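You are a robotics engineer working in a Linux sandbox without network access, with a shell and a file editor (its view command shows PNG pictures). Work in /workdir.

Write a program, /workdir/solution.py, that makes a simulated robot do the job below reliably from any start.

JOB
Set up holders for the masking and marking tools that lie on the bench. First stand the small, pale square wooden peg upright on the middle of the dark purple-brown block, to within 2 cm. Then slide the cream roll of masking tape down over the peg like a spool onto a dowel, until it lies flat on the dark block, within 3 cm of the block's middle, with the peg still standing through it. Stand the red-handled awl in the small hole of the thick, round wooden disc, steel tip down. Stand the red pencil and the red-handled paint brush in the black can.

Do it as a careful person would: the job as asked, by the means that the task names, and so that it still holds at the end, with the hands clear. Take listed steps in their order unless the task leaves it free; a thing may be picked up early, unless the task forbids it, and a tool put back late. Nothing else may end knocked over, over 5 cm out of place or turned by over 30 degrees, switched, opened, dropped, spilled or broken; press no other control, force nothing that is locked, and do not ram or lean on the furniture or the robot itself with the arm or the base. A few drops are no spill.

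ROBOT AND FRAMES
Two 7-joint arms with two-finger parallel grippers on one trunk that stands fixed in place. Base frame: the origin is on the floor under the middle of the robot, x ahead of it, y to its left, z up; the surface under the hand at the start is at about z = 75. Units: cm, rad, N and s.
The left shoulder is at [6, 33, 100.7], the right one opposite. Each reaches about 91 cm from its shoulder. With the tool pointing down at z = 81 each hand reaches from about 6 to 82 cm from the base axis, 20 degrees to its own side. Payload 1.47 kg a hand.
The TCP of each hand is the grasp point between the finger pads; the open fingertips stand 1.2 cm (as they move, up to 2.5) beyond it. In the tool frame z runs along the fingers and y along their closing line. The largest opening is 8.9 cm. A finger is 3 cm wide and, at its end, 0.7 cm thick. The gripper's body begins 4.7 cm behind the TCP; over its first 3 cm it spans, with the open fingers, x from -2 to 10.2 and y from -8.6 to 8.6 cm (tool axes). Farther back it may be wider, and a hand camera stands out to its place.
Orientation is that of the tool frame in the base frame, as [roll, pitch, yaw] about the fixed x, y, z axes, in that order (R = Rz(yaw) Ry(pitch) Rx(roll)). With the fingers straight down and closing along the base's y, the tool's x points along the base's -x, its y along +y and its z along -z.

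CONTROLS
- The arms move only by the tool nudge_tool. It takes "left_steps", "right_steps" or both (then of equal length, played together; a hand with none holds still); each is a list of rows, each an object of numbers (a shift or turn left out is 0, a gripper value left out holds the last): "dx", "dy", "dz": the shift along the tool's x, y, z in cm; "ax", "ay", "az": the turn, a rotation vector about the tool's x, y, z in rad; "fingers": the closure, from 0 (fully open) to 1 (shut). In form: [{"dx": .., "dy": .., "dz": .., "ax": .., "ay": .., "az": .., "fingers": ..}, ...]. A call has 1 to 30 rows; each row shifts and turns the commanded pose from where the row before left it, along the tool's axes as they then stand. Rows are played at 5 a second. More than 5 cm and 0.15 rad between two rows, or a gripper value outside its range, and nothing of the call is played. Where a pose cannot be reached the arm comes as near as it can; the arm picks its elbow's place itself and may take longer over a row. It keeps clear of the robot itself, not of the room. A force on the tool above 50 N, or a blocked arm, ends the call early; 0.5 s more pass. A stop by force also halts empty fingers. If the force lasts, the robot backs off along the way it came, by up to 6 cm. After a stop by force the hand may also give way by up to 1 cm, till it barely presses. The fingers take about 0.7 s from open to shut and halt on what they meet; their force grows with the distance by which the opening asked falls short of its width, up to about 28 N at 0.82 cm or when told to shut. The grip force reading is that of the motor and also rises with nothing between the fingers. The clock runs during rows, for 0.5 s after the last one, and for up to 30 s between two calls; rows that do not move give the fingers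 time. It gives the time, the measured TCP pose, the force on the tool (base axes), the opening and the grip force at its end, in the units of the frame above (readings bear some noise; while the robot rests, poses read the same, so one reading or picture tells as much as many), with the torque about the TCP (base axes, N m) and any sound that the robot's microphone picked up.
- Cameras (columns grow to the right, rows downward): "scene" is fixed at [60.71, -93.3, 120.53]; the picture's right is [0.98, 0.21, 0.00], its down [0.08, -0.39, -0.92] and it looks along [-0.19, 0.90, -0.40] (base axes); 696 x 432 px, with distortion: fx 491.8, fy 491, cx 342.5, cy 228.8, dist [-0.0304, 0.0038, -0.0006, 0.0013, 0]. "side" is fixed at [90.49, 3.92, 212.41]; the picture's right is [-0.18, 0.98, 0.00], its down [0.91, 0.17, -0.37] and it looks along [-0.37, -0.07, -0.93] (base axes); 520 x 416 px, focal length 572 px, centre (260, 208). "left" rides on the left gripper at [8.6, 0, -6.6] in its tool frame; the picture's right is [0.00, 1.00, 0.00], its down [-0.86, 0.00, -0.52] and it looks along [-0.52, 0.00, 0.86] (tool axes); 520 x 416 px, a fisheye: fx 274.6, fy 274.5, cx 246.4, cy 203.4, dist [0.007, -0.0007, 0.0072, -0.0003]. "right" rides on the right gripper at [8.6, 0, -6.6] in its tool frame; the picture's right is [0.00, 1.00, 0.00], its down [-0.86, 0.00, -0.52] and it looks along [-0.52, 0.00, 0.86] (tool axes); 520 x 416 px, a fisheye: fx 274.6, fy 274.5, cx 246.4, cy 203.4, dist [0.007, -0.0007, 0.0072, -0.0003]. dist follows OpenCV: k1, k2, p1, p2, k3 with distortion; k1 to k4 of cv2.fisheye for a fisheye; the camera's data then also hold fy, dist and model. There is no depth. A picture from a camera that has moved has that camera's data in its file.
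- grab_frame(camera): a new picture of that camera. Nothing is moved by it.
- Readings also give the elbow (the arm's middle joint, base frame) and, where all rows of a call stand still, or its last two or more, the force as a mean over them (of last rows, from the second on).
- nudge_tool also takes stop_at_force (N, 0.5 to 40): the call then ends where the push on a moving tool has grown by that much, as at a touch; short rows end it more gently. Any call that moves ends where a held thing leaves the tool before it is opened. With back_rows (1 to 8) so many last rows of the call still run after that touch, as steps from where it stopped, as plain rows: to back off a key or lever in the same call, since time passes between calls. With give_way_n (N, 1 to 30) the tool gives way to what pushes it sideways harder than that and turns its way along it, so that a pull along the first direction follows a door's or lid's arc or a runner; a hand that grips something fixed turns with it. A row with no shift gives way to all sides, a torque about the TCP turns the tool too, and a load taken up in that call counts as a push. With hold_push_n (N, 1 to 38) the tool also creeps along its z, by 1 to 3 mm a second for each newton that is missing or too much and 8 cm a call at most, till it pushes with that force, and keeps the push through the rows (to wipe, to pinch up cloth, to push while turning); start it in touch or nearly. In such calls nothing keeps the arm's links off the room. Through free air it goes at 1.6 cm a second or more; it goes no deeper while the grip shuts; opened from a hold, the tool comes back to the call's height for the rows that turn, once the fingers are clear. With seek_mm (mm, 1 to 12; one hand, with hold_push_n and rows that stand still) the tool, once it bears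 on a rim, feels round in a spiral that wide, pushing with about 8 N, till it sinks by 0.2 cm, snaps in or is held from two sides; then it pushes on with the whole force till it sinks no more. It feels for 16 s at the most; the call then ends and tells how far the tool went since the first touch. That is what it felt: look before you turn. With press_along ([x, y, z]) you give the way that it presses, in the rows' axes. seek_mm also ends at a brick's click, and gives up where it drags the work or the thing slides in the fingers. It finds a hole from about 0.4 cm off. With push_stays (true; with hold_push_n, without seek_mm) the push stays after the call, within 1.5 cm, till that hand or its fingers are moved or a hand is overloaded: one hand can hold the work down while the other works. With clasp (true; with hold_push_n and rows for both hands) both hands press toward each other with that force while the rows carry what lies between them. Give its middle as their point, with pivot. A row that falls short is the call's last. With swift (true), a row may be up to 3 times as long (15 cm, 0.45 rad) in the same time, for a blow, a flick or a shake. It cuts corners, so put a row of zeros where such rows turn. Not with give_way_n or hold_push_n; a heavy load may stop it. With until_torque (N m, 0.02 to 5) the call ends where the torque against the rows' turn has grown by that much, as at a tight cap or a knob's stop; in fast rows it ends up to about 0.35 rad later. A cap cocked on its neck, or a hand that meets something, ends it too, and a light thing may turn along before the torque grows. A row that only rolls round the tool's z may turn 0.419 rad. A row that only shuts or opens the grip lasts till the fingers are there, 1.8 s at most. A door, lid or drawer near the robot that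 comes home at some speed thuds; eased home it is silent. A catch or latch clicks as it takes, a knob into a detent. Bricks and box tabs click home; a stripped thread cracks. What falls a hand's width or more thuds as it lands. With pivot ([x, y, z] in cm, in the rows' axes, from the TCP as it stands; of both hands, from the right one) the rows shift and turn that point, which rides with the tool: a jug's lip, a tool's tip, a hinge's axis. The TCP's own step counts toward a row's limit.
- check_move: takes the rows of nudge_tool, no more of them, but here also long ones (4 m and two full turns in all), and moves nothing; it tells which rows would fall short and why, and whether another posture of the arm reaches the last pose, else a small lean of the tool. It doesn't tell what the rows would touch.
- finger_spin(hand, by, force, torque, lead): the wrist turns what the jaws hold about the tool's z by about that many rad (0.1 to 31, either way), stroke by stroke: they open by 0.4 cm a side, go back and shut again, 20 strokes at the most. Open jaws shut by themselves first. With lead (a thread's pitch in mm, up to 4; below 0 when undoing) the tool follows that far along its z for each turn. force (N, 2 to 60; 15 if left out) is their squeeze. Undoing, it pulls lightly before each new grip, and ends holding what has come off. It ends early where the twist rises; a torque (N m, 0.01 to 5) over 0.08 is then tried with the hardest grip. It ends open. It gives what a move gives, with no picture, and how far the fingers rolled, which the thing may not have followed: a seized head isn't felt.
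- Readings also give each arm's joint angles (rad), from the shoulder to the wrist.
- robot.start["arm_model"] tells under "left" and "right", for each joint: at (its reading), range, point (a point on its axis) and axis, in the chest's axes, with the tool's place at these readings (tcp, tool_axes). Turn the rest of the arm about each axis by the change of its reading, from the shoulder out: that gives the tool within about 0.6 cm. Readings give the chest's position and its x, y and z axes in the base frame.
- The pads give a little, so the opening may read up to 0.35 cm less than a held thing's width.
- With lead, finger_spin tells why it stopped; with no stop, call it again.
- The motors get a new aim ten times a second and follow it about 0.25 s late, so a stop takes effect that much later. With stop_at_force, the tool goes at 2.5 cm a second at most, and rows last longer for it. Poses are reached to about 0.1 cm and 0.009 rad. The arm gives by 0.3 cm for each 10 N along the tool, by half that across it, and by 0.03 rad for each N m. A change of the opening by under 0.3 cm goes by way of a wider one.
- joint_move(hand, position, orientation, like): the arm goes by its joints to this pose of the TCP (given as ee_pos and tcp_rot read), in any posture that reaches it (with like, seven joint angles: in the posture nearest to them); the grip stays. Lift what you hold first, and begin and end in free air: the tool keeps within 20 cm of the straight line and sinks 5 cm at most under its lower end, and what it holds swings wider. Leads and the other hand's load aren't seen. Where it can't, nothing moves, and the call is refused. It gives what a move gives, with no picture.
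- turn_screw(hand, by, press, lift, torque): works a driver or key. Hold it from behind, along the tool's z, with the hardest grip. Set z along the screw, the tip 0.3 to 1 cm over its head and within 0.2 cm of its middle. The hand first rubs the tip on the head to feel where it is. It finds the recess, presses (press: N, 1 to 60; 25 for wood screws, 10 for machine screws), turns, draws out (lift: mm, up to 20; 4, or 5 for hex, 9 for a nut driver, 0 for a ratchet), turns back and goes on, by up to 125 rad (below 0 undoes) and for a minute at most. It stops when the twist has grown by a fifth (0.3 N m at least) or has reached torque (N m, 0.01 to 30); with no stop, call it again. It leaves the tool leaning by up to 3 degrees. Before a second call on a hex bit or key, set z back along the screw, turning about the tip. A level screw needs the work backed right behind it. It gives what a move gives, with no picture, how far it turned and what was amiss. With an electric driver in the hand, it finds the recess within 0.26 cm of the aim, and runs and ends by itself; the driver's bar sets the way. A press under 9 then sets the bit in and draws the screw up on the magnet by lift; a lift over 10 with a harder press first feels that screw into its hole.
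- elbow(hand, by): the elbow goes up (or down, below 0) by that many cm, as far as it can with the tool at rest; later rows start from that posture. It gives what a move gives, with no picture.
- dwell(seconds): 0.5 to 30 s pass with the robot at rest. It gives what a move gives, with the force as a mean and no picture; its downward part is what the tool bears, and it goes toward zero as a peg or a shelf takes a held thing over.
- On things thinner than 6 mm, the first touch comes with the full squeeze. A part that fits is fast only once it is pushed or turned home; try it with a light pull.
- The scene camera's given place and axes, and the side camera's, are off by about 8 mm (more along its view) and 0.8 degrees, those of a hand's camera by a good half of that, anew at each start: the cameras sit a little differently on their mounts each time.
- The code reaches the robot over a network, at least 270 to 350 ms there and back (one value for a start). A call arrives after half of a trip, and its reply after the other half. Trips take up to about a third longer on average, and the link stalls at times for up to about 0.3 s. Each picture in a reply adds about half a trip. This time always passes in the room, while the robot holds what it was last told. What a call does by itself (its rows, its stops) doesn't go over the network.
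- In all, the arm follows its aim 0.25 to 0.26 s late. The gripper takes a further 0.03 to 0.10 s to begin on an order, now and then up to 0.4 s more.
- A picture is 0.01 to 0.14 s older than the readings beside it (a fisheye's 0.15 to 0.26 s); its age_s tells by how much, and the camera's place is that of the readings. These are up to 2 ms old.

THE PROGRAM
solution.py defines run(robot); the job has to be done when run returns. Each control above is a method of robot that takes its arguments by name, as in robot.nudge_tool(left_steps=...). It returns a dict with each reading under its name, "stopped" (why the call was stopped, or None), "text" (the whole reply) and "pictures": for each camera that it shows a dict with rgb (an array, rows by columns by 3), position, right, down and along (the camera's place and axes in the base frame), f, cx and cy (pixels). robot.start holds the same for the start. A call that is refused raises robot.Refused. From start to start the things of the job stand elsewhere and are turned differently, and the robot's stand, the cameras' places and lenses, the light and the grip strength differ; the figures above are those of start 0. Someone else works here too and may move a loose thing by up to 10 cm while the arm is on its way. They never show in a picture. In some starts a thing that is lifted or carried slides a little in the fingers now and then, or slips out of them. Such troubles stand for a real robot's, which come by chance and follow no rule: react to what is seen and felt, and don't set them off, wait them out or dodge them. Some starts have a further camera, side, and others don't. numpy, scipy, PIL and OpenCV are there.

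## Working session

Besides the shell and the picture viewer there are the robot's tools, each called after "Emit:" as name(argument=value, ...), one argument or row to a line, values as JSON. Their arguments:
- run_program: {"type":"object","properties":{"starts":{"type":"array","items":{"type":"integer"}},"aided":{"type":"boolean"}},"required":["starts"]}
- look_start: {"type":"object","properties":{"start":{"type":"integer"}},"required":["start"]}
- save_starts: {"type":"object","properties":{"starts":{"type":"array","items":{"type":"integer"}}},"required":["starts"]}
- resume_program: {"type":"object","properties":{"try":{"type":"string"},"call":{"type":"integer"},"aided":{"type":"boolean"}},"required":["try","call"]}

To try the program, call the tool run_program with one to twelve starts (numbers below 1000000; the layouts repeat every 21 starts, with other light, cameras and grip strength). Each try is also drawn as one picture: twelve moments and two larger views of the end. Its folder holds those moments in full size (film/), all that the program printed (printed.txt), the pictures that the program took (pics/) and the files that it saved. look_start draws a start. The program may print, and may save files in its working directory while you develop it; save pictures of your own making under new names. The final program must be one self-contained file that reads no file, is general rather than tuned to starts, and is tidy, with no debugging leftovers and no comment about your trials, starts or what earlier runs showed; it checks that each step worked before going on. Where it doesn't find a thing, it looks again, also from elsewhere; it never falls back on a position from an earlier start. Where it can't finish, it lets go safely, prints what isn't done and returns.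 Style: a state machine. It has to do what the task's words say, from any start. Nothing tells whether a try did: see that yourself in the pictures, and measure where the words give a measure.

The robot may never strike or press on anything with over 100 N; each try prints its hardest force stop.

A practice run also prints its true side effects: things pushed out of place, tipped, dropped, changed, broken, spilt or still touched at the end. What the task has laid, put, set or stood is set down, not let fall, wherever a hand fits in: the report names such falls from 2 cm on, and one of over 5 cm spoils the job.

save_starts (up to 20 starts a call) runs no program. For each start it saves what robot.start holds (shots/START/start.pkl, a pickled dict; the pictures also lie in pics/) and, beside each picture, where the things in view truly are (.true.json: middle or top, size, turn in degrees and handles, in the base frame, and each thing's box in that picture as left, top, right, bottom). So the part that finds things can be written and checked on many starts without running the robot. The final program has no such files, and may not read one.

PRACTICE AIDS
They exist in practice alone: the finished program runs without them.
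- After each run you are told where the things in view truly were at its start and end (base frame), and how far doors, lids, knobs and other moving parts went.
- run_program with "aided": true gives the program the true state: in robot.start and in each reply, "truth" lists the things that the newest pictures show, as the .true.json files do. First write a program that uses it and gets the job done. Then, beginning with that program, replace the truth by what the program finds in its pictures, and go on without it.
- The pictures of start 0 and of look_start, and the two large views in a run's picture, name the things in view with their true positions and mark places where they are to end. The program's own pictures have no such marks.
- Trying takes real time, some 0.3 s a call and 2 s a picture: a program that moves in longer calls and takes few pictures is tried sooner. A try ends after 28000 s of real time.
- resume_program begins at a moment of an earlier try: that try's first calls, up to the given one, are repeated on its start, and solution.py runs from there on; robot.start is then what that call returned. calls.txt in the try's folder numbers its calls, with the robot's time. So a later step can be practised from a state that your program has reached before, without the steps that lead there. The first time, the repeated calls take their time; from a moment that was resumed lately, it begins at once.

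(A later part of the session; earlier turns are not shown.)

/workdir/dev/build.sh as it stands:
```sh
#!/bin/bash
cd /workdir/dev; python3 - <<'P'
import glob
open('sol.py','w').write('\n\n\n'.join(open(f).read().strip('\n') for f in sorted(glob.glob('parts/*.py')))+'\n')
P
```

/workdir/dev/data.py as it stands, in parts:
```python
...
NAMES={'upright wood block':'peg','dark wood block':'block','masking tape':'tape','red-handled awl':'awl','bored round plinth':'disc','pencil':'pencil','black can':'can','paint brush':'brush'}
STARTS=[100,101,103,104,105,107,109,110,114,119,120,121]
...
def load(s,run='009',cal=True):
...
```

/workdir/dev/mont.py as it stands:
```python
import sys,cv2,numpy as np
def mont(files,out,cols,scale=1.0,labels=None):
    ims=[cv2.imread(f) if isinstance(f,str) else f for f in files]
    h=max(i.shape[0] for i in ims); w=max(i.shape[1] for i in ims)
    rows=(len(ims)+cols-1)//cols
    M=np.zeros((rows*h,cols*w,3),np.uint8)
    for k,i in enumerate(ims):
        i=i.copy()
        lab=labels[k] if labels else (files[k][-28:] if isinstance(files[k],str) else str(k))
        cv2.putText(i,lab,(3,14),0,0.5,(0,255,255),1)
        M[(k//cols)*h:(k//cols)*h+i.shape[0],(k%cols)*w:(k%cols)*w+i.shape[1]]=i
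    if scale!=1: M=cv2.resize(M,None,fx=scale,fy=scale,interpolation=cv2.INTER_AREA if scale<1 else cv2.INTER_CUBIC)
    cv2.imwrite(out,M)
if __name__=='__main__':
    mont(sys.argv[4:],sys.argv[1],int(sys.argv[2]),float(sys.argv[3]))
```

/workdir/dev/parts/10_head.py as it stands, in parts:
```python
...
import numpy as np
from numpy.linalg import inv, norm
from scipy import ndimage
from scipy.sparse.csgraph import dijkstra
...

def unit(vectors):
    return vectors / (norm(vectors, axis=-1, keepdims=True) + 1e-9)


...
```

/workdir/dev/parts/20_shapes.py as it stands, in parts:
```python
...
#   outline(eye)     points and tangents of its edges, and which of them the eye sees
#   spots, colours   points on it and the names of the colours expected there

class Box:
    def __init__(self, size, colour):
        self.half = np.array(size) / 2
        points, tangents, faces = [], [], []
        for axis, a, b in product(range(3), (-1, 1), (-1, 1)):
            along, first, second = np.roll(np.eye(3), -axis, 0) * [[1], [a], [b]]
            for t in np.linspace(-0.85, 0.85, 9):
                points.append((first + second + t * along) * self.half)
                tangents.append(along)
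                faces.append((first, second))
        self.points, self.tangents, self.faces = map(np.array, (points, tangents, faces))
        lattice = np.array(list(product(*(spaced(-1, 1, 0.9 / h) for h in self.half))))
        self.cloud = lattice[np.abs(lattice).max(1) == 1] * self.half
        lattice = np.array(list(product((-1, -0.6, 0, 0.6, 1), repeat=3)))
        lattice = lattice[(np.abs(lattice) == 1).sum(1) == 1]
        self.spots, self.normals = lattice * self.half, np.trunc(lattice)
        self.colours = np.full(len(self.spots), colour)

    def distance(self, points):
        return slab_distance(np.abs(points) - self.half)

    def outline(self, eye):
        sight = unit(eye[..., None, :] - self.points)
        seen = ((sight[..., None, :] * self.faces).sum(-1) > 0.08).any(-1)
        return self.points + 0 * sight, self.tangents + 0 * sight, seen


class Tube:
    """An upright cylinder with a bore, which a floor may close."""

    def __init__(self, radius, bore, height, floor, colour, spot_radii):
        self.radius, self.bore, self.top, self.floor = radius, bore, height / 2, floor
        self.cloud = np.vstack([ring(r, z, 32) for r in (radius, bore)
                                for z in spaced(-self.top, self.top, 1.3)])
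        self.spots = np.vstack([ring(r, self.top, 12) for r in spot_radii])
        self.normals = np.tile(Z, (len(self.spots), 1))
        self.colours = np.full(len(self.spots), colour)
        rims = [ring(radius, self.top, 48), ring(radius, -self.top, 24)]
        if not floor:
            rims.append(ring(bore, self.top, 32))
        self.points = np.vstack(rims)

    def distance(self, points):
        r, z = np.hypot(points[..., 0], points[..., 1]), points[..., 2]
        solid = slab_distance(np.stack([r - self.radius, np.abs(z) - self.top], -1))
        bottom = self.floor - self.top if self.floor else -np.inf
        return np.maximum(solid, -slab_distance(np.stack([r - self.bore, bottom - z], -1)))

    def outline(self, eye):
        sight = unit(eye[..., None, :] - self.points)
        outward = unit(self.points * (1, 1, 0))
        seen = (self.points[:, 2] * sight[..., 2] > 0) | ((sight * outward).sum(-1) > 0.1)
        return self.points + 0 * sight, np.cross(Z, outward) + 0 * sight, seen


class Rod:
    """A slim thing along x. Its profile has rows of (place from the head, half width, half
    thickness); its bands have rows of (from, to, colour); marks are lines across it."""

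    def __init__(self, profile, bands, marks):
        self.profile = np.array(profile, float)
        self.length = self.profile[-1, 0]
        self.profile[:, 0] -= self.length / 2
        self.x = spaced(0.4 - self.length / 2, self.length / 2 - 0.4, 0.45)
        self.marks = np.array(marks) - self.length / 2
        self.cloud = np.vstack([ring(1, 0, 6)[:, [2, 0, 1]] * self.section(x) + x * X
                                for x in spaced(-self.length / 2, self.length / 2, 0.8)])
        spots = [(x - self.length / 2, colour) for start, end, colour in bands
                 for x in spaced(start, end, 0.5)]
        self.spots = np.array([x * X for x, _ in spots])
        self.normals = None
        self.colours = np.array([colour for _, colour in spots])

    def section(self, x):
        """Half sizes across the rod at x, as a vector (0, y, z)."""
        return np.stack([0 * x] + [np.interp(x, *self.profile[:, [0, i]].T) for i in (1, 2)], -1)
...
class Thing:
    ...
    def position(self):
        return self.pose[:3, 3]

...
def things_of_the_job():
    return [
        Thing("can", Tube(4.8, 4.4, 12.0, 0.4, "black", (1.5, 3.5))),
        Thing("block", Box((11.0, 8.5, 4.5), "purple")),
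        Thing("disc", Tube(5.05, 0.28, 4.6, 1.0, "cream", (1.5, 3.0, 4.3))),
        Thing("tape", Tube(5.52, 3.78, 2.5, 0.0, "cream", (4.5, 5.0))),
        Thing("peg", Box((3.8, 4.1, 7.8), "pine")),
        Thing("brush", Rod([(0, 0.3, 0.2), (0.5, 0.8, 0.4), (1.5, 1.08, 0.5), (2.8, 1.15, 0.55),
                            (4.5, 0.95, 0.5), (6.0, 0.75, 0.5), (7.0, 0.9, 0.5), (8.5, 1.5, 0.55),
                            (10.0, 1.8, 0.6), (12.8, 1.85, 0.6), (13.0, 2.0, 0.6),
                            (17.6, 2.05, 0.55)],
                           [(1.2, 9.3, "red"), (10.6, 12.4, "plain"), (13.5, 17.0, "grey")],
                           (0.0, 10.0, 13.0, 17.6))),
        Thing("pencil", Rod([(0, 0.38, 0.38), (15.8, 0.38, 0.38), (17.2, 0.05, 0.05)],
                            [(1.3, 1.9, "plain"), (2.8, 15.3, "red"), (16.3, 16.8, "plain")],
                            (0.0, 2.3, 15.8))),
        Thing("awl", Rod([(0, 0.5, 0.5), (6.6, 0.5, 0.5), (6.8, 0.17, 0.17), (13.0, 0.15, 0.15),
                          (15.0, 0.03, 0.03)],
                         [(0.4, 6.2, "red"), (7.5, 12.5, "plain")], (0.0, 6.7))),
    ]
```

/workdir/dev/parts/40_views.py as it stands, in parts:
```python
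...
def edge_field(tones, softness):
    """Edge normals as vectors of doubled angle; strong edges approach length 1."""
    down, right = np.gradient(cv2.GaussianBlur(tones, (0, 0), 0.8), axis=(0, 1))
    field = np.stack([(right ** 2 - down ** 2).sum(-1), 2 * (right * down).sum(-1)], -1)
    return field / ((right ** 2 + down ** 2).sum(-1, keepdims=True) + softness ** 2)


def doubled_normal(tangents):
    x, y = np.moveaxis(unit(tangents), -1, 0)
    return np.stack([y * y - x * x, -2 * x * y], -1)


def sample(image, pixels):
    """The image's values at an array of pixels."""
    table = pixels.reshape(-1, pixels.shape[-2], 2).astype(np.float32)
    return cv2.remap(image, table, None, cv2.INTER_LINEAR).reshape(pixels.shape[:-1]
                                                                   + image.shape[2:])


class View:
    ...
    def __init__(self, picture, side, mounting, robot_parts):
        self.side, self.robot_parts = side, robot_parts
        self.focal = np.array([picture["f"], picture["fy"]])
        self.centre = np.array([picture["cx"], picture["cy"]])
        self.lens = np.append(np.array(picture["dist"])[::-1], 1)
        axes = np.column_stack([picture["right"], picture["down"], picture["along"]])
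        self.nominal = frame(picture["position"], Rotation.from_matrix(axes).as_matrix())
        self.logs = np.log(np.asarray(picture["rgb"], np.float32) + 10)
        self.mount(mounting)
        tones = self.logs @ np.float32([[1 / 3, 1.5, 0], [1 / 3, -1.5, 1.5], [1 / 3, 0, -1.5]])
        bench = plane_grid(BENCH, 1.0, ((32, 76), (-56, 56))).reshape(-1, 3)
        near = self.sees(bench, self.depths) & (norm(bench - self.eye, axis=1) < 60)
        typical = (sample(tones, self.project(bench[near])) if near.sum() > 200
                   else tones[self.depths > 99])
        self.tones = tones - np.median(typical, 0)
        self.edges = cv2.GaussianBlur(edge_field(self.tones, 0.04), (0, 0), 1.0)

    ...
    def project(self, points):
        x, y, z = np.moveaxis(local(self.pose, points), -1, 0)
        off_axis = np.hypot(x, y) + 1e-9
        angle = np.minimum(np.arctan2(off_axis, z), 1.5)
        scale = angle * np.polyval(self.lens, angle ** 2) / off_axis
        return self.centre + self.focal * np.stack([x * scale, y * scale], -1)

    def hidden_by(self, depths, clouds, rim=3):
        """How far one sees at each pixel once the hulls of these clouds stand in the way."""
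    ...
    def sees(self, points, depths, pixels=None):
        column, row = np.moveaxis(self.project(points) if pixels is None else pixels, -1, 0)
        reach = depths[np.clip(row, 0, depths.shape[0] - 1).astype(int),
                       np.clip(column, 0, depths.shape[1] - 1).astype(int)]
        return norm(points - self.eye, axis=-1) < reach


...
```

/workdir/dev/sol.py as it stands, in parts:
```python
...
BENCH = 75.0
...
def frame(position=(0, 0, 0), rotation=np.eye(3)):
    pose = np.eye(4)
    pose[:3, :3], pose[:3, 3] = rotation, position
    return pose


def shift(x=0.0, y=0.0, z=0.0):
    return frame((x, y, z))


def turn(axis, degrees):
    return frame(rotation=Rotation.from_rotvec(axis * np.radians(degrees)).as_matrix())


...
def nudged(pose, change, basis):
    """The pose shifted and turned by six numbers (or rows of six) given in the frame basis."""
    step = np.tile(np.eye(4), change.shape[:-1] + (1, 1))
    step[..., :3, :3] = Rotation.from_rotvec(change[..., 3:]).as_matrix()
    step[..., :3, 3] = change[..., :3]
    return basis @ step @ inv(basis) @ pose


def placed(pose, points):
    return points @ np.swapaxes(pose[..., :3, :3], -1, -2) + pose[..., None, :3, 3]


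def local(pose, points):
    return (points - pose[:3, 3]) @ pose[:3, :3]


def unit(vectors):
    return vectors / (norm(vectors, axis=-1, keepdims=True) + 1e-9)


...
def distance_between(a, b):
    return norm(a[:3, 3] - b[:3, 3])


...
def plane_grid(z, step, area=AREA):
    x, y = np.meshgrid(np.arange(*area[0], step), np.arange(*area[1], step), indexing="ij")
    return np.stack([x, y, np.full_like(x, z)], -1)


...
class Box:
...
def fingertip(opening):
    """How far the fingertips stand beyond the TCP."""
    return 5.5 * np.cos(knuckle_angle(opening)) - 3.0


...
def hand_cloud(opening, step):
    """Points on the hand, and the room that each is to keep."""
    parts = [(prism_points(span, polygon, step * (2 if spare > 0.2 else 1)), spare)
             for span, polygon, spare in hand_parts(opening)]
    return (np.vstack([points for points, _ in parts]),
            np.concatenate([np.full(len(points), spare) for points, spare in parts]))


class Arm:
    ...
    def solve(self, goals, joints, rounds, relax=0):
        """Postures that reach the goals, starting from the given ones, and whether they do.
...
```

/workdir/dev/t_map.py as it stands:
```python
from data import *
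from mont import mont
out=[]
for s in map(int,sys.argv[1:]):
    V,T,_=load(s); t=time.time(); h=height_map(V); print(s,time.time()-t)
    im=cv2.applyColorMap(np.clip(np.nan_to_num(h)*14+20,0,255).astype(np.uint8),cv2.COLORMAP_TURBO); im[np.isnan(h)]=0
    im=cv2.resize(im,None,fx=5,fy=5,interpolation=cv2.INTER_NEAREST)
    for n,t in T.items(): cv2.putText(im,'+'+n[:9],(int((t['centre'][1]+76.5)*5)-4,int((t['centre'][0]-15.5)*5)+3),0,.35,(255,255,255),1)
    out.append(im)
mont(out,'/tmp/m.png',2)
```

```bash
cd /workdir/dev; cat > parts/50_fitting.py <<'E'
# ------------------------------------------------------------------- finding things in pictures

# Brightness, redness and yellowness as logarithms against the bench: usual value and spread.
TONES = {"black": ((-2.0, -0.15, -0.32), (0.9, 0.3, 0.3)),
         "purple": ((-0.75, 0.19, -0.22), (0.7, 0.13, 0.14)),
         "cream": ((0.46, -0.08, -0.06), (0.28, 0.1, 0.1)),
         "pine": ((0.0, 0.07, 0.18), (0.7, 0.1, 0.09)),
         "grey": ((-0.75, -0.03, -0.17), (0.55, 0.25, 0.25))}
RANDOM = np.random.default_rng(0)


def likeness(tones, colour):
    """How well tones match a colour. A plain part only counts, against a match, if it is red."""
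    if colour in TONES:
        usual, spread = np.float32(TONES[colour])
        return np.exp(-0.5 * (((tones - usual) / spread) ** 2).sum(-1))
    return np.clip((tones[..., 1] - 0.3) / 0.4, 0, 1) * (1 if colour == "red" else -1)


def closeness(view, points):
    return 1 / (1 + (norm(points - view.eye, axis=-1) / 38) ** 6)


class Matcher:
    """Compares poses of a shape with what some views show; other clouds may hide it."""

    def __init__(self, shape, views, others):
        self.shape = shape
        self.sights = [(view, view.hidden_by(view.depths, others)) for view in views]

    def best_sights(self, pose):
        cloud = placed(pose, self.shape.cloud[::5])
        worth = np.array([(view.sees(cloud, depths) * closeness(view, cloud)).mean()
                          for view, depths in self.sights])
        return [self.sights[i] for i in np.argsort(-worth)[:4] if worth[i] >= 0.1 * worth.max()]

    def outline(self, poses, view, depths):
        """The outline's points in the shape's frame, pixels, tangents there and which show."""
        points, tangents, seen = self.shape.outline(placed(inv(poses), view.eye[None])[..., 0, :])
        pixels = view.project(placed(poses, points))
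        tangents = view.project(placed(poses, points + 0.1 * tangents)) - pixels
        return points, pixels, tangents, seen & view.sees(placed(poses, points), depths, pixels)

    def score(self, poses):
        """For poses near each other: how well each matches, from 0 to 1."""
        shape = self.shape
        edge = edge_mass = colour = colour_mass = 0
        for view, depths in self.best_sights(poses[0]):
            weight = closeness(view, poses[0, :3, 3])
            _, pixels, tangents, seen = self.outline(poses, view, depths)
            along = (sample(view.edges, pixels) * doubled_normal(tangents)).sum(-1)
            edge = edge + weight * (along * seen).sum(-1)
            edge_mass = edge_mass + weight * (seen.sum(-1) + 5)
            spots = placed(poses, shape.spots)
            pixels = view.project(spots)
            seen = view.sees(spots, depths, pixels)
            if shape.normals is not None:
                normals = shape.normals @ np.swapaxes(poses[:, :3, :3], 1, 2)
                seen &= (unit(view.eye - spots) * normals).sum(-1) > 0.15
            tones = sample(view.tones, pixels)
            for name in set(shape.colours):
                these = shape.colours == name
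                colour = colour + weight * (likeness(tones[:, these], name) * seen[:, these]).sum(-1)
            colour_mass = colour_mass + weight * ((seen & (shape.colours != "plain")).sum(-1) + 1)
        return np.sqrt(np.maximum(edge / edge_mass, 0) * np.maximum(colour / colour_mass, 0.05))

    def coverage(self, pose, within):
        """The share of the shape that the best of the views within this distance has in sight."""
        cloud = placed(pose, self.shape.cloud)
        return max([view.sees(cloud, depths).mean() for view, depths in self.sights
                    if norm(view.eye - pose[:3, 3]) < within], default=0)

    def refine(self, pose, spread, basis=None, tries=60):
        """The best pose near this one, and its score. The spread tells how far it may shift and
        turn along the axes of the basis."""
        basis = frame(pose[:3, 3]) if basis is None else basis
        best = np.zeros(6)
        for scale in (1, 0.4, 0.15):
            changes = np.vstack([best, best + scale * RANDOM.normal(size=(tries, 6))])
            scores = self.score(nudged(pose, changes * spread, basis))
            best = changes[np.argmax(scores - 0.004 * (changes ** 2).sum(1))]
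        sights = self.best_sights(nudged(pose, best * spread, basis))
        for reach in (4, 3, 2, 2):
            poses = nudged(pose, (best + 0.01 * np.eye(7, 6, -1)) * spread, basis)
            slopes, gaps = map(np.concatenate, zip(*(self.edge_gaps(poses, *sight, reach)
                                                     for sight in sights)))
            best = best + np.linalg.solve(slopes.T @ slopes + np.eye(6), slopes.T @ gaps - best)
        pose = nudged(pose, best * spread, basis)
        return pose, self.score(pose[None])[0]

    def edge_gaps(self, poses, view, depths, reach):
        """Weighted gaps from the first pose's outline to the nearest edges in the picture, and
        how the outline moves on the way to each further pose."""
        points, pixels, tangents, seen = self.outline(poses[0], view, depths)
        normals = unit(tangents)[:, ::-1] * (1, -1)
        offsets = np.arange(-reach - 0.5, reach + 0.6, 0.5)
        profiles = np.exp(sample(view.logs, pixels[:, None] + offsets[:, None] * normals[:, None]))
        steepness = norm(profiles[:, 2:] - profiles[:, :-2], axis=-1) / profiles.mean((1, 2))[:, None]
        offsets = offsets[1:-1]
        peak = offsets[(steepness * np.exp(-(offsets / reach) ** 2)).argmax(1)]
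        mass = steepness ** 3 * np.exp(-(offsets - peak[:, None]) ** 2 / 2)
        gaps = (mass * offsets).sum(1) / (mass.sum(1) + 1e-12)
        weights = seen * np.minimum(steepness.max(1) / 0.15, 1) / (1 + (2 * gaps / reach) ** 2)
        moves = ((view.project(placed(poses[1:], points)) - pixels) * normals).sum(-1).T / 0.01
        return moves * weights[:, None] / 2, gaps * weights / 2

    def proposals(self, rest, area, count):
        """Likely poses of the shape as it rests like this, anywhere in the area and at any yaw."""
        shape, step, half = self.shape, 0.25, 38
        top = placed(rest, shape.spots)[:, 2].max()
        grid = plane_grid(top, step, area)
        names = sorted(set(shape.colours))
        fields, mass = 0, 0.05
        for view, depths in self.sights:
            pixels = view.project(grid)
            tones = sample(view.tones, pixels)
            weight = (view.sees(grid, depths, pixels) * closeness(view, grid))[..., None]
            layers = [edge_field(tones, 0.06)] + [likeness(tones, name) for name in names]
            fields, mass = fields + weight * np.dstack(layers), mass + weight
        fields = cv2.split(cv2.GaussianBlur(np.float32(fields / mass), (0, 0), 0.8))
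        poses = [turn(Z, yaw) @ rest for yaw in shape.yaws]
        best, chosen = np.full(grid.shape[:2], -1.0), np.zeros(grid.shape[:2], int)
        for index, pose in enumerate(poses):
            points, tangents, _ = shape.outline(local(pose, 999 * Z))
            directions = doubled_normal((tangents @ pose[:3, :3].T)[:, 1::-1])
            kernel = np.zeros((len(fields), 2 * half + 1, 2 * half + 1), np.float32)
            for layers, points, values in ((kernel[:2], points, 1.5 * directions),
                                           (kernel[2:], shape.spots, shape.colours[:, None] == names)):
                points = placed(pose, points)
                level = points[:, 2] > top - 0.8
                row, column = np.rint(points[level, :2] / step + half).astype(int).T
                np.add.at(layers, (slice(None), row, column), values[level].T / level.sum())
            response = sum(cv2.filter2D(field, -1, layer, borderType=cv2.BORDER_CONSTANT)
                           for field, layer in zip(fields, kernel))
            chosen[response > best] = index
            best = np.maximum(best, response)
        peaks = np.argwhere(best == ndimage.maximum_filter(best, 9))
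        peaks = peaks[np.argsort(-best[tuple(peaks.T)])[:count]]
        return [shift(*grid[i, j, :2]) @ poses[chosen[i, j]] for i, j in peaks]
E
python3 - <<'E'
p='parts/20_shapes.py'; s=open(p).read()
s=s.replace("class Box:\n","class Box:\n    yaws = range(0, 180, 6)\n\n")
s=s.replace('''which a floor may close."""\n''','''which a floor may close."""\n\n    yaws = (0,)\n''')
s=s.replace('''marks are lines across it."""\n''','''marks are lines across it."""\n\n    yaws = range(0, 360, 4)\n''')
s=s.replace("#   spots, colours   points on it and the names of the colours expected there\n","#   spots, colours   points on it and the names of the colours expected there\n#   yaws             the turns, in degrees, in which to look for it\n")
open(p,'w').write(s)
E
bash build.sh; cat > t_find.py <<'E'
from data import *
RN={v:k for k,v in NAMES.items()}
for s in map(int,sys.argv[1:] or STARTS):
    V,T,_=load(s); th=things_of_the_job(); t0=time.time(); line=[]
    for t in th:
        others=[o for o in th if o.pose is not None]
        m=Matcher(t.shape,V,[o.cloud for o in others])
        rest=shift(z=BENCH-t.shape.cloud[:,2].min())
        c=m.proposals(rest,((16,88),(-66,60)),4)
        res=[m.refine(p,np.array([.3,.3,.01,.001,.001,.06])) for p in c]
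        res=[(p,sc) for p,sc in res if all(o.distance(placed(p,t.shape.cloud)).min()>-.3 for o in others)]
        k=int(np.argmax([r[1] for r in res])); t.pose=res[k][0]
        e=t.position[:2]-T[RN[t.name]]['centre'][:2]
        sec=max([sc for p,sc in res if distance_between(p,t.pose)>1.5],default=0)
        line.append(f"{t.name} {k} {res[k][1]:.2f}/{sec:.2f} ({e[0]:.1f},{e[1]:.1f})")
    print(s,round(time.time()-t0),' '.join(line))
E
python3 t_find.py
```

```text
100 38 can 0 0.73/0.20 (0.0,-0.0) block 0 0.66/0.09 (-0.1,-0.1) disc 0 0.78/0.52 (-0.1,-0.1) tape 0 0.83/0.40 (-0.0,-0.0) peg 0 0.55/0.25 (-0.1,-0.1) brush 0 0.72/0.47 (-0.1,-0.1) pencil 0 0.77/0.46 (-0.1,0.9) awl 0 0.77/0.45 (-0.1,-0.1)
101 37 can 0 0.76/0.21 (0.1,-0.0) block 0 0.71/0.23 (0.1,-0.1) disc 0 0.78/0.51 (0.0,-0.1) tape 0 0.83/0.38 (0.0,-0.0) peg 0 0.61/0.31 (-0.0,-0.0) brush 0 0.69/0.33 (-0.1,-0.1) pencil 0 0.79/0.45 (0.0,-0.1) awl 0 0.75/0.54 (-0.1,-0.0)
103 35 can 0 0.76/0.19 (0.0,-0.1) block 0 0.71/0.12 (0.1,-0.1) disc 0 0.81/0.48 (0.0,-0.1) tape 0 0.83/0.35 (0.1,-0.1) peg 0 0.61/0.27 (0.0,-0.1) brush 0 0.70/0.55 (-0.1,-0.2) pencil 0 0.72/0.45 (-0.0,-0.1) awl 0 0.75/0.59 (-0.1,-0.1)
104 38 can 0 0.79/0.14 (0.1,0.1) block 0 0.67/0.11 (0.0,0.1) disc 0 0.81/0.47 (0.1,0.1) tape 0 0.80/0.35 (0.1,0.1) peg 0 0.58/0.24 (0.0,0.1) brush 0 0.75/0.61 (-0.0,0.0) pencil 0 0.82/0.46 (-0.0,0.0) awl 0 0.76/0.58 (-0.1,0.1)
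105 39 can 0 0.72/0.21 (0.1,-0.0) block 0 0.62/0.12 (0.1,-0.1) disc 0 0.77/0.52 (0.0,-0.1) tape 0 0.83/0.38 (0.1,-0.0) peg 0 0.60/0.28 (0.0,-0.1) brush 0 0.75/0.42 (0.3,0.1) pencil 0 0.81/0.48 (0.0,-0.0) awl 0 0.75/0.58 (-0.1,-0.1)
107 35 can 0 0.75/0.21 (-0.0,0.0) block 0 0.71/0.10 (-0.1,0.1) disc 0 0.73/0.52 (-0.1,-0.0) tape 0 0.83/0.39 (-0.1,0.1) peg 0 0.55/0.26 (-0.1,0.0) brush 0 0.78/0.46 (-0.2,-0.1) pencil 0 0.81/0.45 (-0.1,-0.0) awl 0 0.74/0.59 (-0.2,0.0)
109 37 can 0 0.74/0.12 (-0.0,-0.0) block 0 0.64/0.11 (-0.1,-0.1) disc 0 0.83/0.48 (-0.1,-0.1) tape 0 0.82/0.34 (-0.0,-0.0) peg 0 0.59/0.27 (-0.1,-0.1) brush 0 0.67/0.41 (-0.1,-0.2) pencil 0 0.84/0.46 (-0.1,-0.0) awl 0 0.75/0.61 (-0.2,-0.1)
110 36 can 0 0.76/0.20 (-0.0,-0.1) block 0 0.69/0.18 (-0.1,-0.1) disc 0 0.77/0.49 (-0.1,-0.2) tape 0 0.82/0.37 (-0.1,-0.1) peg 0 0.63/0.26 (-0.1,-0.1) brush 0 0.62/0.40 (0.2,-0.0) pencil 0 0.72/0.45 (-0.1,-0.1) awl 1 0.75/0.59 (-0.2,-0.1)
114 39 can 0 0.75/0.22 (-0.0,-0.0) block 0 0.70/0.11 (-0.0,-0.0) disc 0 0.82/0.50 (0.0,-0.1) tape 0 0.82/0.36 (0.0,-0.1) peg 0 0.60/0.28 (-0.1,-0.0) brush 0 0.69/0.42 (0.1,0.1) pencil 0 0.84/0.45 (-0.0,0.0) awl 0 0.76/0.36 (-0.1,-0.0)
119 39 can 0 0.77/0.21 (-0.0,0.0) block 0 0.70/0.10 (-0.0,0.1) disc 0 0.78/0.51 (-0.1,-0.0) tape 0 0.83/0.38 (-0.1,0.1) peg 0 0.57/0.27 (-0.0,0.0) brush 0 0.76/0.54 (-0.1,-0.1) pencil 0 0.84/0.47 (-0.0,0.1) awl 0 0.77/0.61 (-0.2,0.1)
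120 37 can 0 0.78/0.13 (-0.0,-0.1) block 0 0.71/0.19 (-0.1,-0.1) disc 0 0.80/0.53 (-0.1,-0.1) tape 0 0.82/0.40 (-0.1,-0.0) peg 0 0.60/0.26 (-0.2,-0.1) brush 0 0.64/0.37 (-0.0,-0.2) pencil 0 0.84/0.50 (-0.0,-0.1) awl 0 0.77/0.00 (-0.2,-0.1)
121 39 can 0 0.74/0.20 (0.0,-0.0) block 0 0.66/0.09 (0.0,-0.1) disc 0 0.80/0.52 (-0.0,-0.1) tape 0 0.82/0.40 (0.0,-0.0) peg 0 0.55/0.26 (-0.1,-0.0) brush 0 0.72/0.47 (-0.0,-0.2) pencil 0 0.76/0.47 (-0.1,0.9) awl 0 0.77/0.40 (-0.1,-0.1)
```

```bash
cd /workdir/dev; python3 -m cProfile -s tottime t_find.py 100 | head -22 | cut -c1-150; cat > draw.py <<'E'
from sol import *
def overlay(v,things,crop=None,zoom=1):
    im=np.clip(np.exp(v.logs)-10,0,255).astype(np.uint8)[...,::-1].copy()
    im=cv2.resize(im,None,fx=zoom,fy=zoom,interpolation=cv2.INTER_CUBIC)
    for t in things:
        if t.pose is None: continue
        m=Matcher(t.shape,[v],[o.cloud for o in things if o is not t and o.pose is not None])
        _,px,_,seen=m.outline(t.pose,*m.sights[0])
        for p,s in zip(px,seen):
            cv2.circle(im,tuple(int(round(a*16)) for a in (p+.5)*zoom-.5),8*(1+(zoom>1)),(0,255,0) if s else (255,0,0),-1,cv2.LINE_AA,4)
    if crop is not None:
        c=((v.project(crop[0])+.5)*zoom); im=cv2.getRectSubPix(im,(crop[1],crop[1]),tuple(float(a) for a in c))
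    return im
E
cat > t_one.py <<'E'
from data import *
from draw import overlay
from mont import mont
V,T,_=load(100); th=things_of_the_job(); out=[]
for t in th[-3:]:
    m=Matcher(t.shape,V,[]); c=m.proposals(shift(z=BENCH-t.shape.cloud[:,2].min()),((36,88),(-56,10)),4)
    res=[m.refine(p,np.array([.3,.3,.01,.001,.001,.06])) for p in c]
    t.pose=max(res,key=lambda r:r[1])[0]
    out+=[overlay(v,[t],(t.position,450),3) for v,_ in m.best_sights(t.pose)]
mont(out,'/tmp/m.png',4)
E
python3 t_one.py
```

```text
100 40 can 0 0.73/0.20 (0.0,-0.0) block 0 0.66/0.09 (-0.1,-0.1) disc 0 0.78/0.52 (-0.1,-0.1) tape 0 0.83/0.40 (-0.0,-0.0) peg 0 0.55/0.25 (-0.1,-0.1) 
         1983392 function calls (1966857 primitive calls) in 42.464 seconds

   Ordered by: internal time

   ncalls  tottime  percall  cumtime  percall filename:lineno(function)
     1359   20.261    0.015   20.261    0.015 {filter2D}
    35054    4.035    0.000    4.035    0.000 {method 'reduce' of 'numpy.ufunc' objects}
     6504    2.320    0.000    4.291    0.001 sol.py:452(project)
        8    1.061    0.133   32.624    4.078 sol.py:680(proposals)
     4240    1.039    0.000    2.978    0.001 sol.py:471(sees)
     1680    0.978    0.001    0.978    0.001 {remap}
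     7876    0.747    0.000    0.747    0.000 sol.py:67(local)
      144    0.720    0.005    3.477    0.024 sol.py:404(edge_field)
    24973    0.675    0.000    2.308    0.000 _linalg.py:2623(norm)
    15773    0.627    0.000    1.194    0.000 sol.py:199(section)
    23547    0.623    0.000    0.670    0.000 shape_base.py:380(stack)
      144    0.587    0.004    0.602    0.004 _function_base_impl.py:994(gradient)
     3200    0.575    0.000    1.306    0.000 sol.py:593(closeness)
      960    0.523    0.001    0.954    0.001 sol.py:585(likeness)
     6504    0.472    0.000    0.608    0.000 _polynomial_impl.py:711(polyval)
     6573    0.458    0.000    0.510    0.000 sol.py:63(placed)
```

View /tmp/m.png

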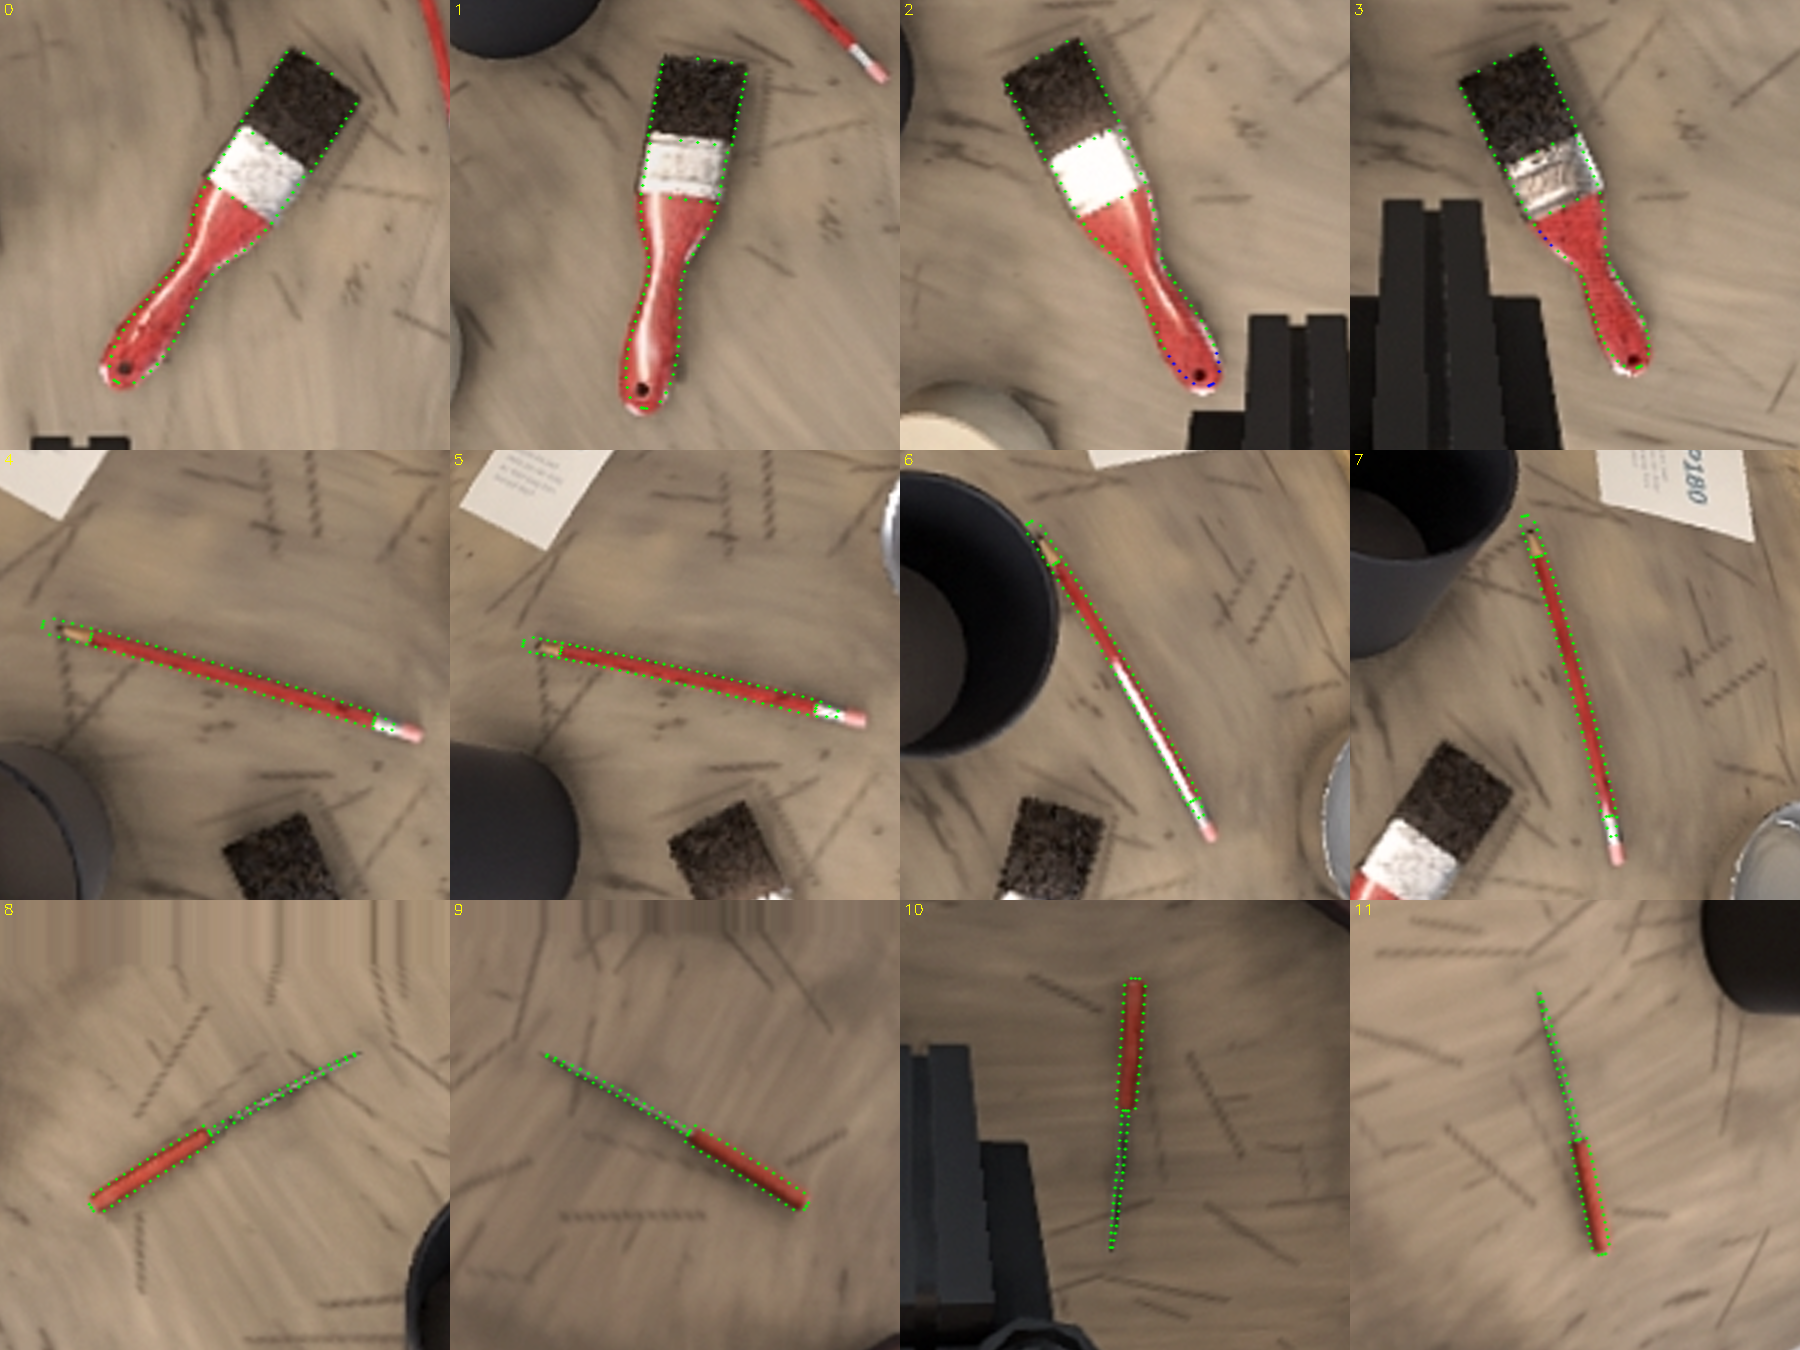

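```bash
cd /workdir/dev; python3 - <<'E'
import re,glob
def sub(p,a,b,n=1):
    s=open(p).read(); assert a in s,(p,a); open(p,'w').write(s.replace(a,b))
for p in glob.glob('parts/*.py'):
    s=open(p).read()
    s=s.replace(", axis=-1) ",") ").replace(", axis=-1)",")").replace(", axis=1)",")")
    open(p,'w').write(s)
h='parts/10_head.py'
sub(h,"from numpy.linalg import inv, norm\nfrom scipy import ndimage","from numpy.linalg import inv\nfrom scipy import fft, ndimage")
sub(h,'''def unit(vectors):
    return vectors / (norm(vectors, axis=-1, keepdims=True) + 1e-9)''','''def dot(a, b):
    return np.einsum("...i,...i", a, b)


def norm(vectors):
    return np.sqrt(dot(vectors, vectors))


def unit(vectors):
    return vectors / (norm(vectors)[..., None] + 1e-9)''')
h='parts/20_shapes.py'
sub(h,"((sight[..., None, :] * self.faces).sum(-1) > 0.08)","(dot(sight[..., None, :], self.faces) > 0.08)")
sub(h,"((sight * outward).sum(-1) > 0.1)","(dot(sight, outward) > 0.1)")
sub(h,'(10.6, 12.4, "plain")','(10.6, 12.4, "steel")')
sub(h,'[(1.3, 1.9, "plain"), (2.8, 15.3, "red"), (16.3, 16.8, "plain")]','[(1.3, 2.0, "steel"), (2.8, 15.3, "red"), (16.1, 16.5, "pine")]')
sub(h,'''        self.colours = np.array([colour for _, colour in spots])
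''','''        self.colours = np.array([colour for _, colour in spots])
        red = self.spots[self.colours == "red", 0].mean()
        self.look_alikes = (np.eye(4), shift(2 * red) @ turn(Z, 180))
''')
sub(h,"    yaws = range(0, 180, 6)\n","    yaws, look_alikes = range(0, 180, 6), (np.eye(4), turn(Z, 90))\n")
sub(h,"    yaws = (0,)\n","    yaws, look_alikes = (0,), (np.eye(4),)\n")
sub(h,"#   yaws             the turns, in degrees, in which to look for it\n","#   yaws             the turns, in degrees, in which to look for it\n#   look_alikes      changes of its pose that look much the same\n")
h='parts/40_views.py'
sub(h,'''    field = np.stack([(right ** 2 - down ** 2).sum(-1), 2 * (right * down).sum(-1)], -1)
    return field / ((right ** 2 + down ** 2).sum(-1, keepdims=True) + softness ** 2)''','''    xx, yy = dot(right, right), dot(down, down)
    return np.dstack([xx - yy, 2 * dot(right, down)]) / (xx + yy + softness ** 2)[..., None]''')
h='parts/50_fitting.py'
sub(h,'''         "grey":''','''         "steel": ((0.25, -0.14, -0.22), (0.6, 0.15, 0.15)),
         "grey":''')
sub(h,"np.exp(-0.5 * (((tones - usual) / spread) ** 2).sum(-1))","np.exp(-0.5 * norm((tones - usual) / spread) ** 2)")
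sub(h,"(sample(view.edges, pixels) * doubled_normal(tangents)).sum(-1)","dot(sample(view.edges, pixels), doubled_normal(tangents))")
sub(h,"(unit(view.eye - spots) * normals).sum(-1)","dot(unit(view.eye - spots), normals)")
sub(h,"((view.project(placed(poses[1:], points)) - pixels) * normals).sum(-1).T","dot(view.project(placed(poses[1:], points)) - pixels, normals).T")
s=open(h).read(); i=s.index("    def proposals")
s=s[:i]+'''    def level_fields(self, grid, colours):
        """Edges and likeness to the colours on a level grid, as a mean over the views."""
        fields, mass = 0, 0.05
        for view, depths in self.sights:
            pixels = view.project(grid)
            tones = sample(view.tones, pixels)
            weight = np.float32(view.sees(grid, depths, pixels) * closeness(view, grid))[..., None]
            layers = [edge_field(tones, 0.07)] + [likeness(tones, colour) for colour in colours]
            fields, mass = fields + weight * np.dstack(layers), mass + weight
        return np.moveaxis(cv2.GaussianBlur(fields / mass, (0, 0), 0.7), 2, 0)

    def proposals(self, rest, area, count):
        """Likely poses of the shape as it rests like this, anywhere in the area and at any yaw."""
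        shape, step, colours = self.shape, 0.3, sorted(set(self.shape.colours))
        top = placed(rest, shape.spots)[:, 2].max()
        grid = plane_grid(top, step, area)
        rows, columns = grid.shape[:2]
        size = [fft.next_fast_len(n + 32, True) for n in (rows, columns)]
        spectra = fft.rfft2(self.level_fields(grid, colours), size)
        poses = [turn(Z, yaw) @ rest for yaw in shape.yaws]
        best, chosen = np.full((rows, columns), -1.0), np.zeros((rows, columns), int)
        for index, pose in enumerate(poses):
            points, tangents, _ = shape.outline(local(pose, 999 * Z))
            directions = doubled_normal((tangents @ pose[:3, :3].T)[:, 1::-1])
            kernel = np.zeros((len(spectra), *size), np.float32)
            for layers, points, values in (
                    (kernel[:2], placed(pose, points), 1.5 * directions),
                    (kernel[2:], placed(pose, shape.spots), shape.colours[:, None] == colours)):
                level = points[:, 2] > top - 0.8
                cells = np.rint(-points[level, :2] / step).astype(int)
                np.add.at(layers, (slice(None), *cells.T), values[level].T / level.sum())
            response = fft.irfft2((spectra * fft.rfft2(kernel)).sum(0), size)[:rows, :columns]
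            chosen[response > best] = index
            best = np.maximum(best, response)
        peaks = np.argwhere(best == ndimage.maximum_filter(best, 9))
        peaks = peaks[np.argsort(-best[tuple(peaks.T)])[:count]]
        return [shift(*grid[i, j, :2]) @ poses[chosen[i, j]] for i, j in peaks]
'''
open(h,'w').write(s)
sub('t_find.py',"res=[m.refine(p,np.array([.3,.3,.01,.001,.001,.06])) for p in c]","res=[m.refine(p@a,np.array([.3,.3,.01,.001,.001,.06]),tries=30) for p in c for a in t.shape.look_alikes]")
sub('t_find.py',",60)),4)",",60)),3)")
E
grep -n "axis=" parts/*.py; bash build.sh; python3 t_find.py 100 101 105 121
```

```text
parts/40_views.py:5:    down, right = np.gradient(cv2.GaussianBlur(tones, (0, 0), 0.8), axis=(0, 1))
100 15 can 0 0.73/0.20 (0.0,-0.0) block 0 0.66/0.08 (-0.0,-0.1) disc 0 0.78/0.52 (-0.1,-0.1) tape 0 0.83/0.39 (-0.0,-0.0) peg 0 0.55/0.26 (-0.1,-0.1) brush 3 0.73/0.46 (-0.1,-0.1) pencil 0 0.77/0.00 (-0.0,-0.0) awl 0 0.77/0.59 (-0.2,-0.1)
101 16 can 0 0.76/0.21 (0.1,-0.0) block 0 0.71/0.13 (0.1,-0.1) disc 0 0.78/0.51 (0.0,-0.1) tape 0 0.83/0.38 (0.0,-0.0) peg 0 0.61/0.32 (0.0,-0.0) brush 0 0.68/0.33 (-0.1,-0.1) pencil 0 0.78/0.00 (0.0,-0.1) awl 0 0.75/0.57 (-0.0,-0.0)
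105 16 can 0 0.72/0.21 (0.1,-0.0) block 0 0.62/0.09 (0.1,-0.1) disc 0 0.77/0.52 (0.0,-0.1) tape 0 0.83/0.38 (0.1,-0.0) peg 0 0.61/0.29 (0.0,-0.1) brush 0 0.75/0.40 (0.3,0.1) pencil 0 0.79/0.00 (0.0,0.0) awl 0 0.75/0.58 (-0.0,-0.1)
121 16 can 0 0.74/0.20 (0.0,-0.0) block 0 0.66/0.09 (0.0,-0.1) disc 0 0.80/0.52 (-0.0,-0.1) tape 0 0.82/0.40 (0.0,-0.0) peg 0 0.55/0.27 (-0.1,-0.1) brush 0 0.71/0.45 (-0.1,-0.2) pencil 0 0.77/0.45 (0.0,-0.0) awl 0 0.77/0.59 (-0.1,-0.1)
```

```bash
cd /workdir/dev
cat > t_tape.py <<'E'
from sol import *
for lean in (40,45,50,55,60,65):
  for depth in (1.3,1.6,1.9):
    a=np.radians(lean); back,front=depth*np.tan(a),depth/np.tan(a); half=(back+front)/2
    inner=np.sqrt(3.78**2-half**2); w=5.52-inner
    z=np.array([0,np.sin(a),-np.cos(a)]); x=np.array([0,np.cos(a),np.sin(a)]); y=np.cross(z,x)
    corner=np.array([(5.52+inner)/2,back-half,2.5-depth])
    T=frame(corner+1.5*x-fingertip(w)*z,np.c_[x,y,z])
    P=placed(T,hand_cloud(w+.5,.4)[0]); low=P[:,2].min(); P=P[(P[:,2]<9.5)&(norm(P[:,:2])<6)]
    best=(-9,)
    for size in ((4.1,4.1,7.8),):
      B=Box(size,'x'); C=np.array(list(product((-2.05,2.05),(-2.05,2.05),(0,))))
      for ox,oy,g in product(np.arange(-.9,.1,.1),np.arange(-.5,.6,.1),range(-30,31,5)):
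        M=shift(ox,oy,3.9)@turn(Z,g)
        c=min(B.distance(local(M,P)).min(),3.78-norm(placed(M,C)[:,:2]).max())
        best=max(best,(c,ox,oy,g))
    print(lean,depth,'w',w.round(2),'low',low.round(1),np.round(best,2))
E
python3 t_tape.py
```

```text
40 1.3 w 1.98 low 1.2 [ 0.  -0.8  0.4 30. ]
40 1.6 w 2.11 low 0.9 [ -0.04  -0.9    0.5  -30.  ]
40 1.9 w 2.27 low 0.6 [-0.06 -0.8   0.5   0.  ]
45 1.3 w 1.97 low 1.2 [  0.07  -0.8    0.5  -30.  ]
45 1.6 w 2.1 low 0.9 [  0.06  -0.9    0.5  -30.  ]
45 1.9 w 2.25 low 0.6 [ -0.   -0.9   0.5 -20. ]
50 1.3 w 1.98 low 1.2 [  0.11  -0.7    0.5  -20.  ]
50 1.6 w 2.11 low 0.9 [  0.07  -0.7    0.5  -15.  ]
50 1.9 w 2.27 low 0.6 [  0.02  -0.8    0.5  -15.  ]
55 1.3 w 2.0 low 1.2 [  0.16  -0.7    0.4  -15.  ]
55 1.6 w 2.15 low 0.9 [  0.08  -0.9    0.4  -20.  ]
55 1.9 w 2.33 low 0.6 [  0.   -0.9   0.4 -15. ]
60 1.3 w 2.05 low 1.2 [  0.17  -0.8    0.3  -15.  ]
60 1.6 w 2.22 low 0.9 [  0.09  -0.8    0.4  -15.  ]
60 1.9 w 2.44 low 0.6 [ -0.04  -0.9    0.5  -15.  ]
65 1.3 w 2.14 low 1.2 [  0.18  -0.8    0.3  -15.  ]
65 1.6 w 2.37 low 0.9 [  0.03  -0.9    0.4  -15.  ]
65 1.9 w 2.67 low 0.6 [-0.19 -0.9   0.5  -5.  ]
```

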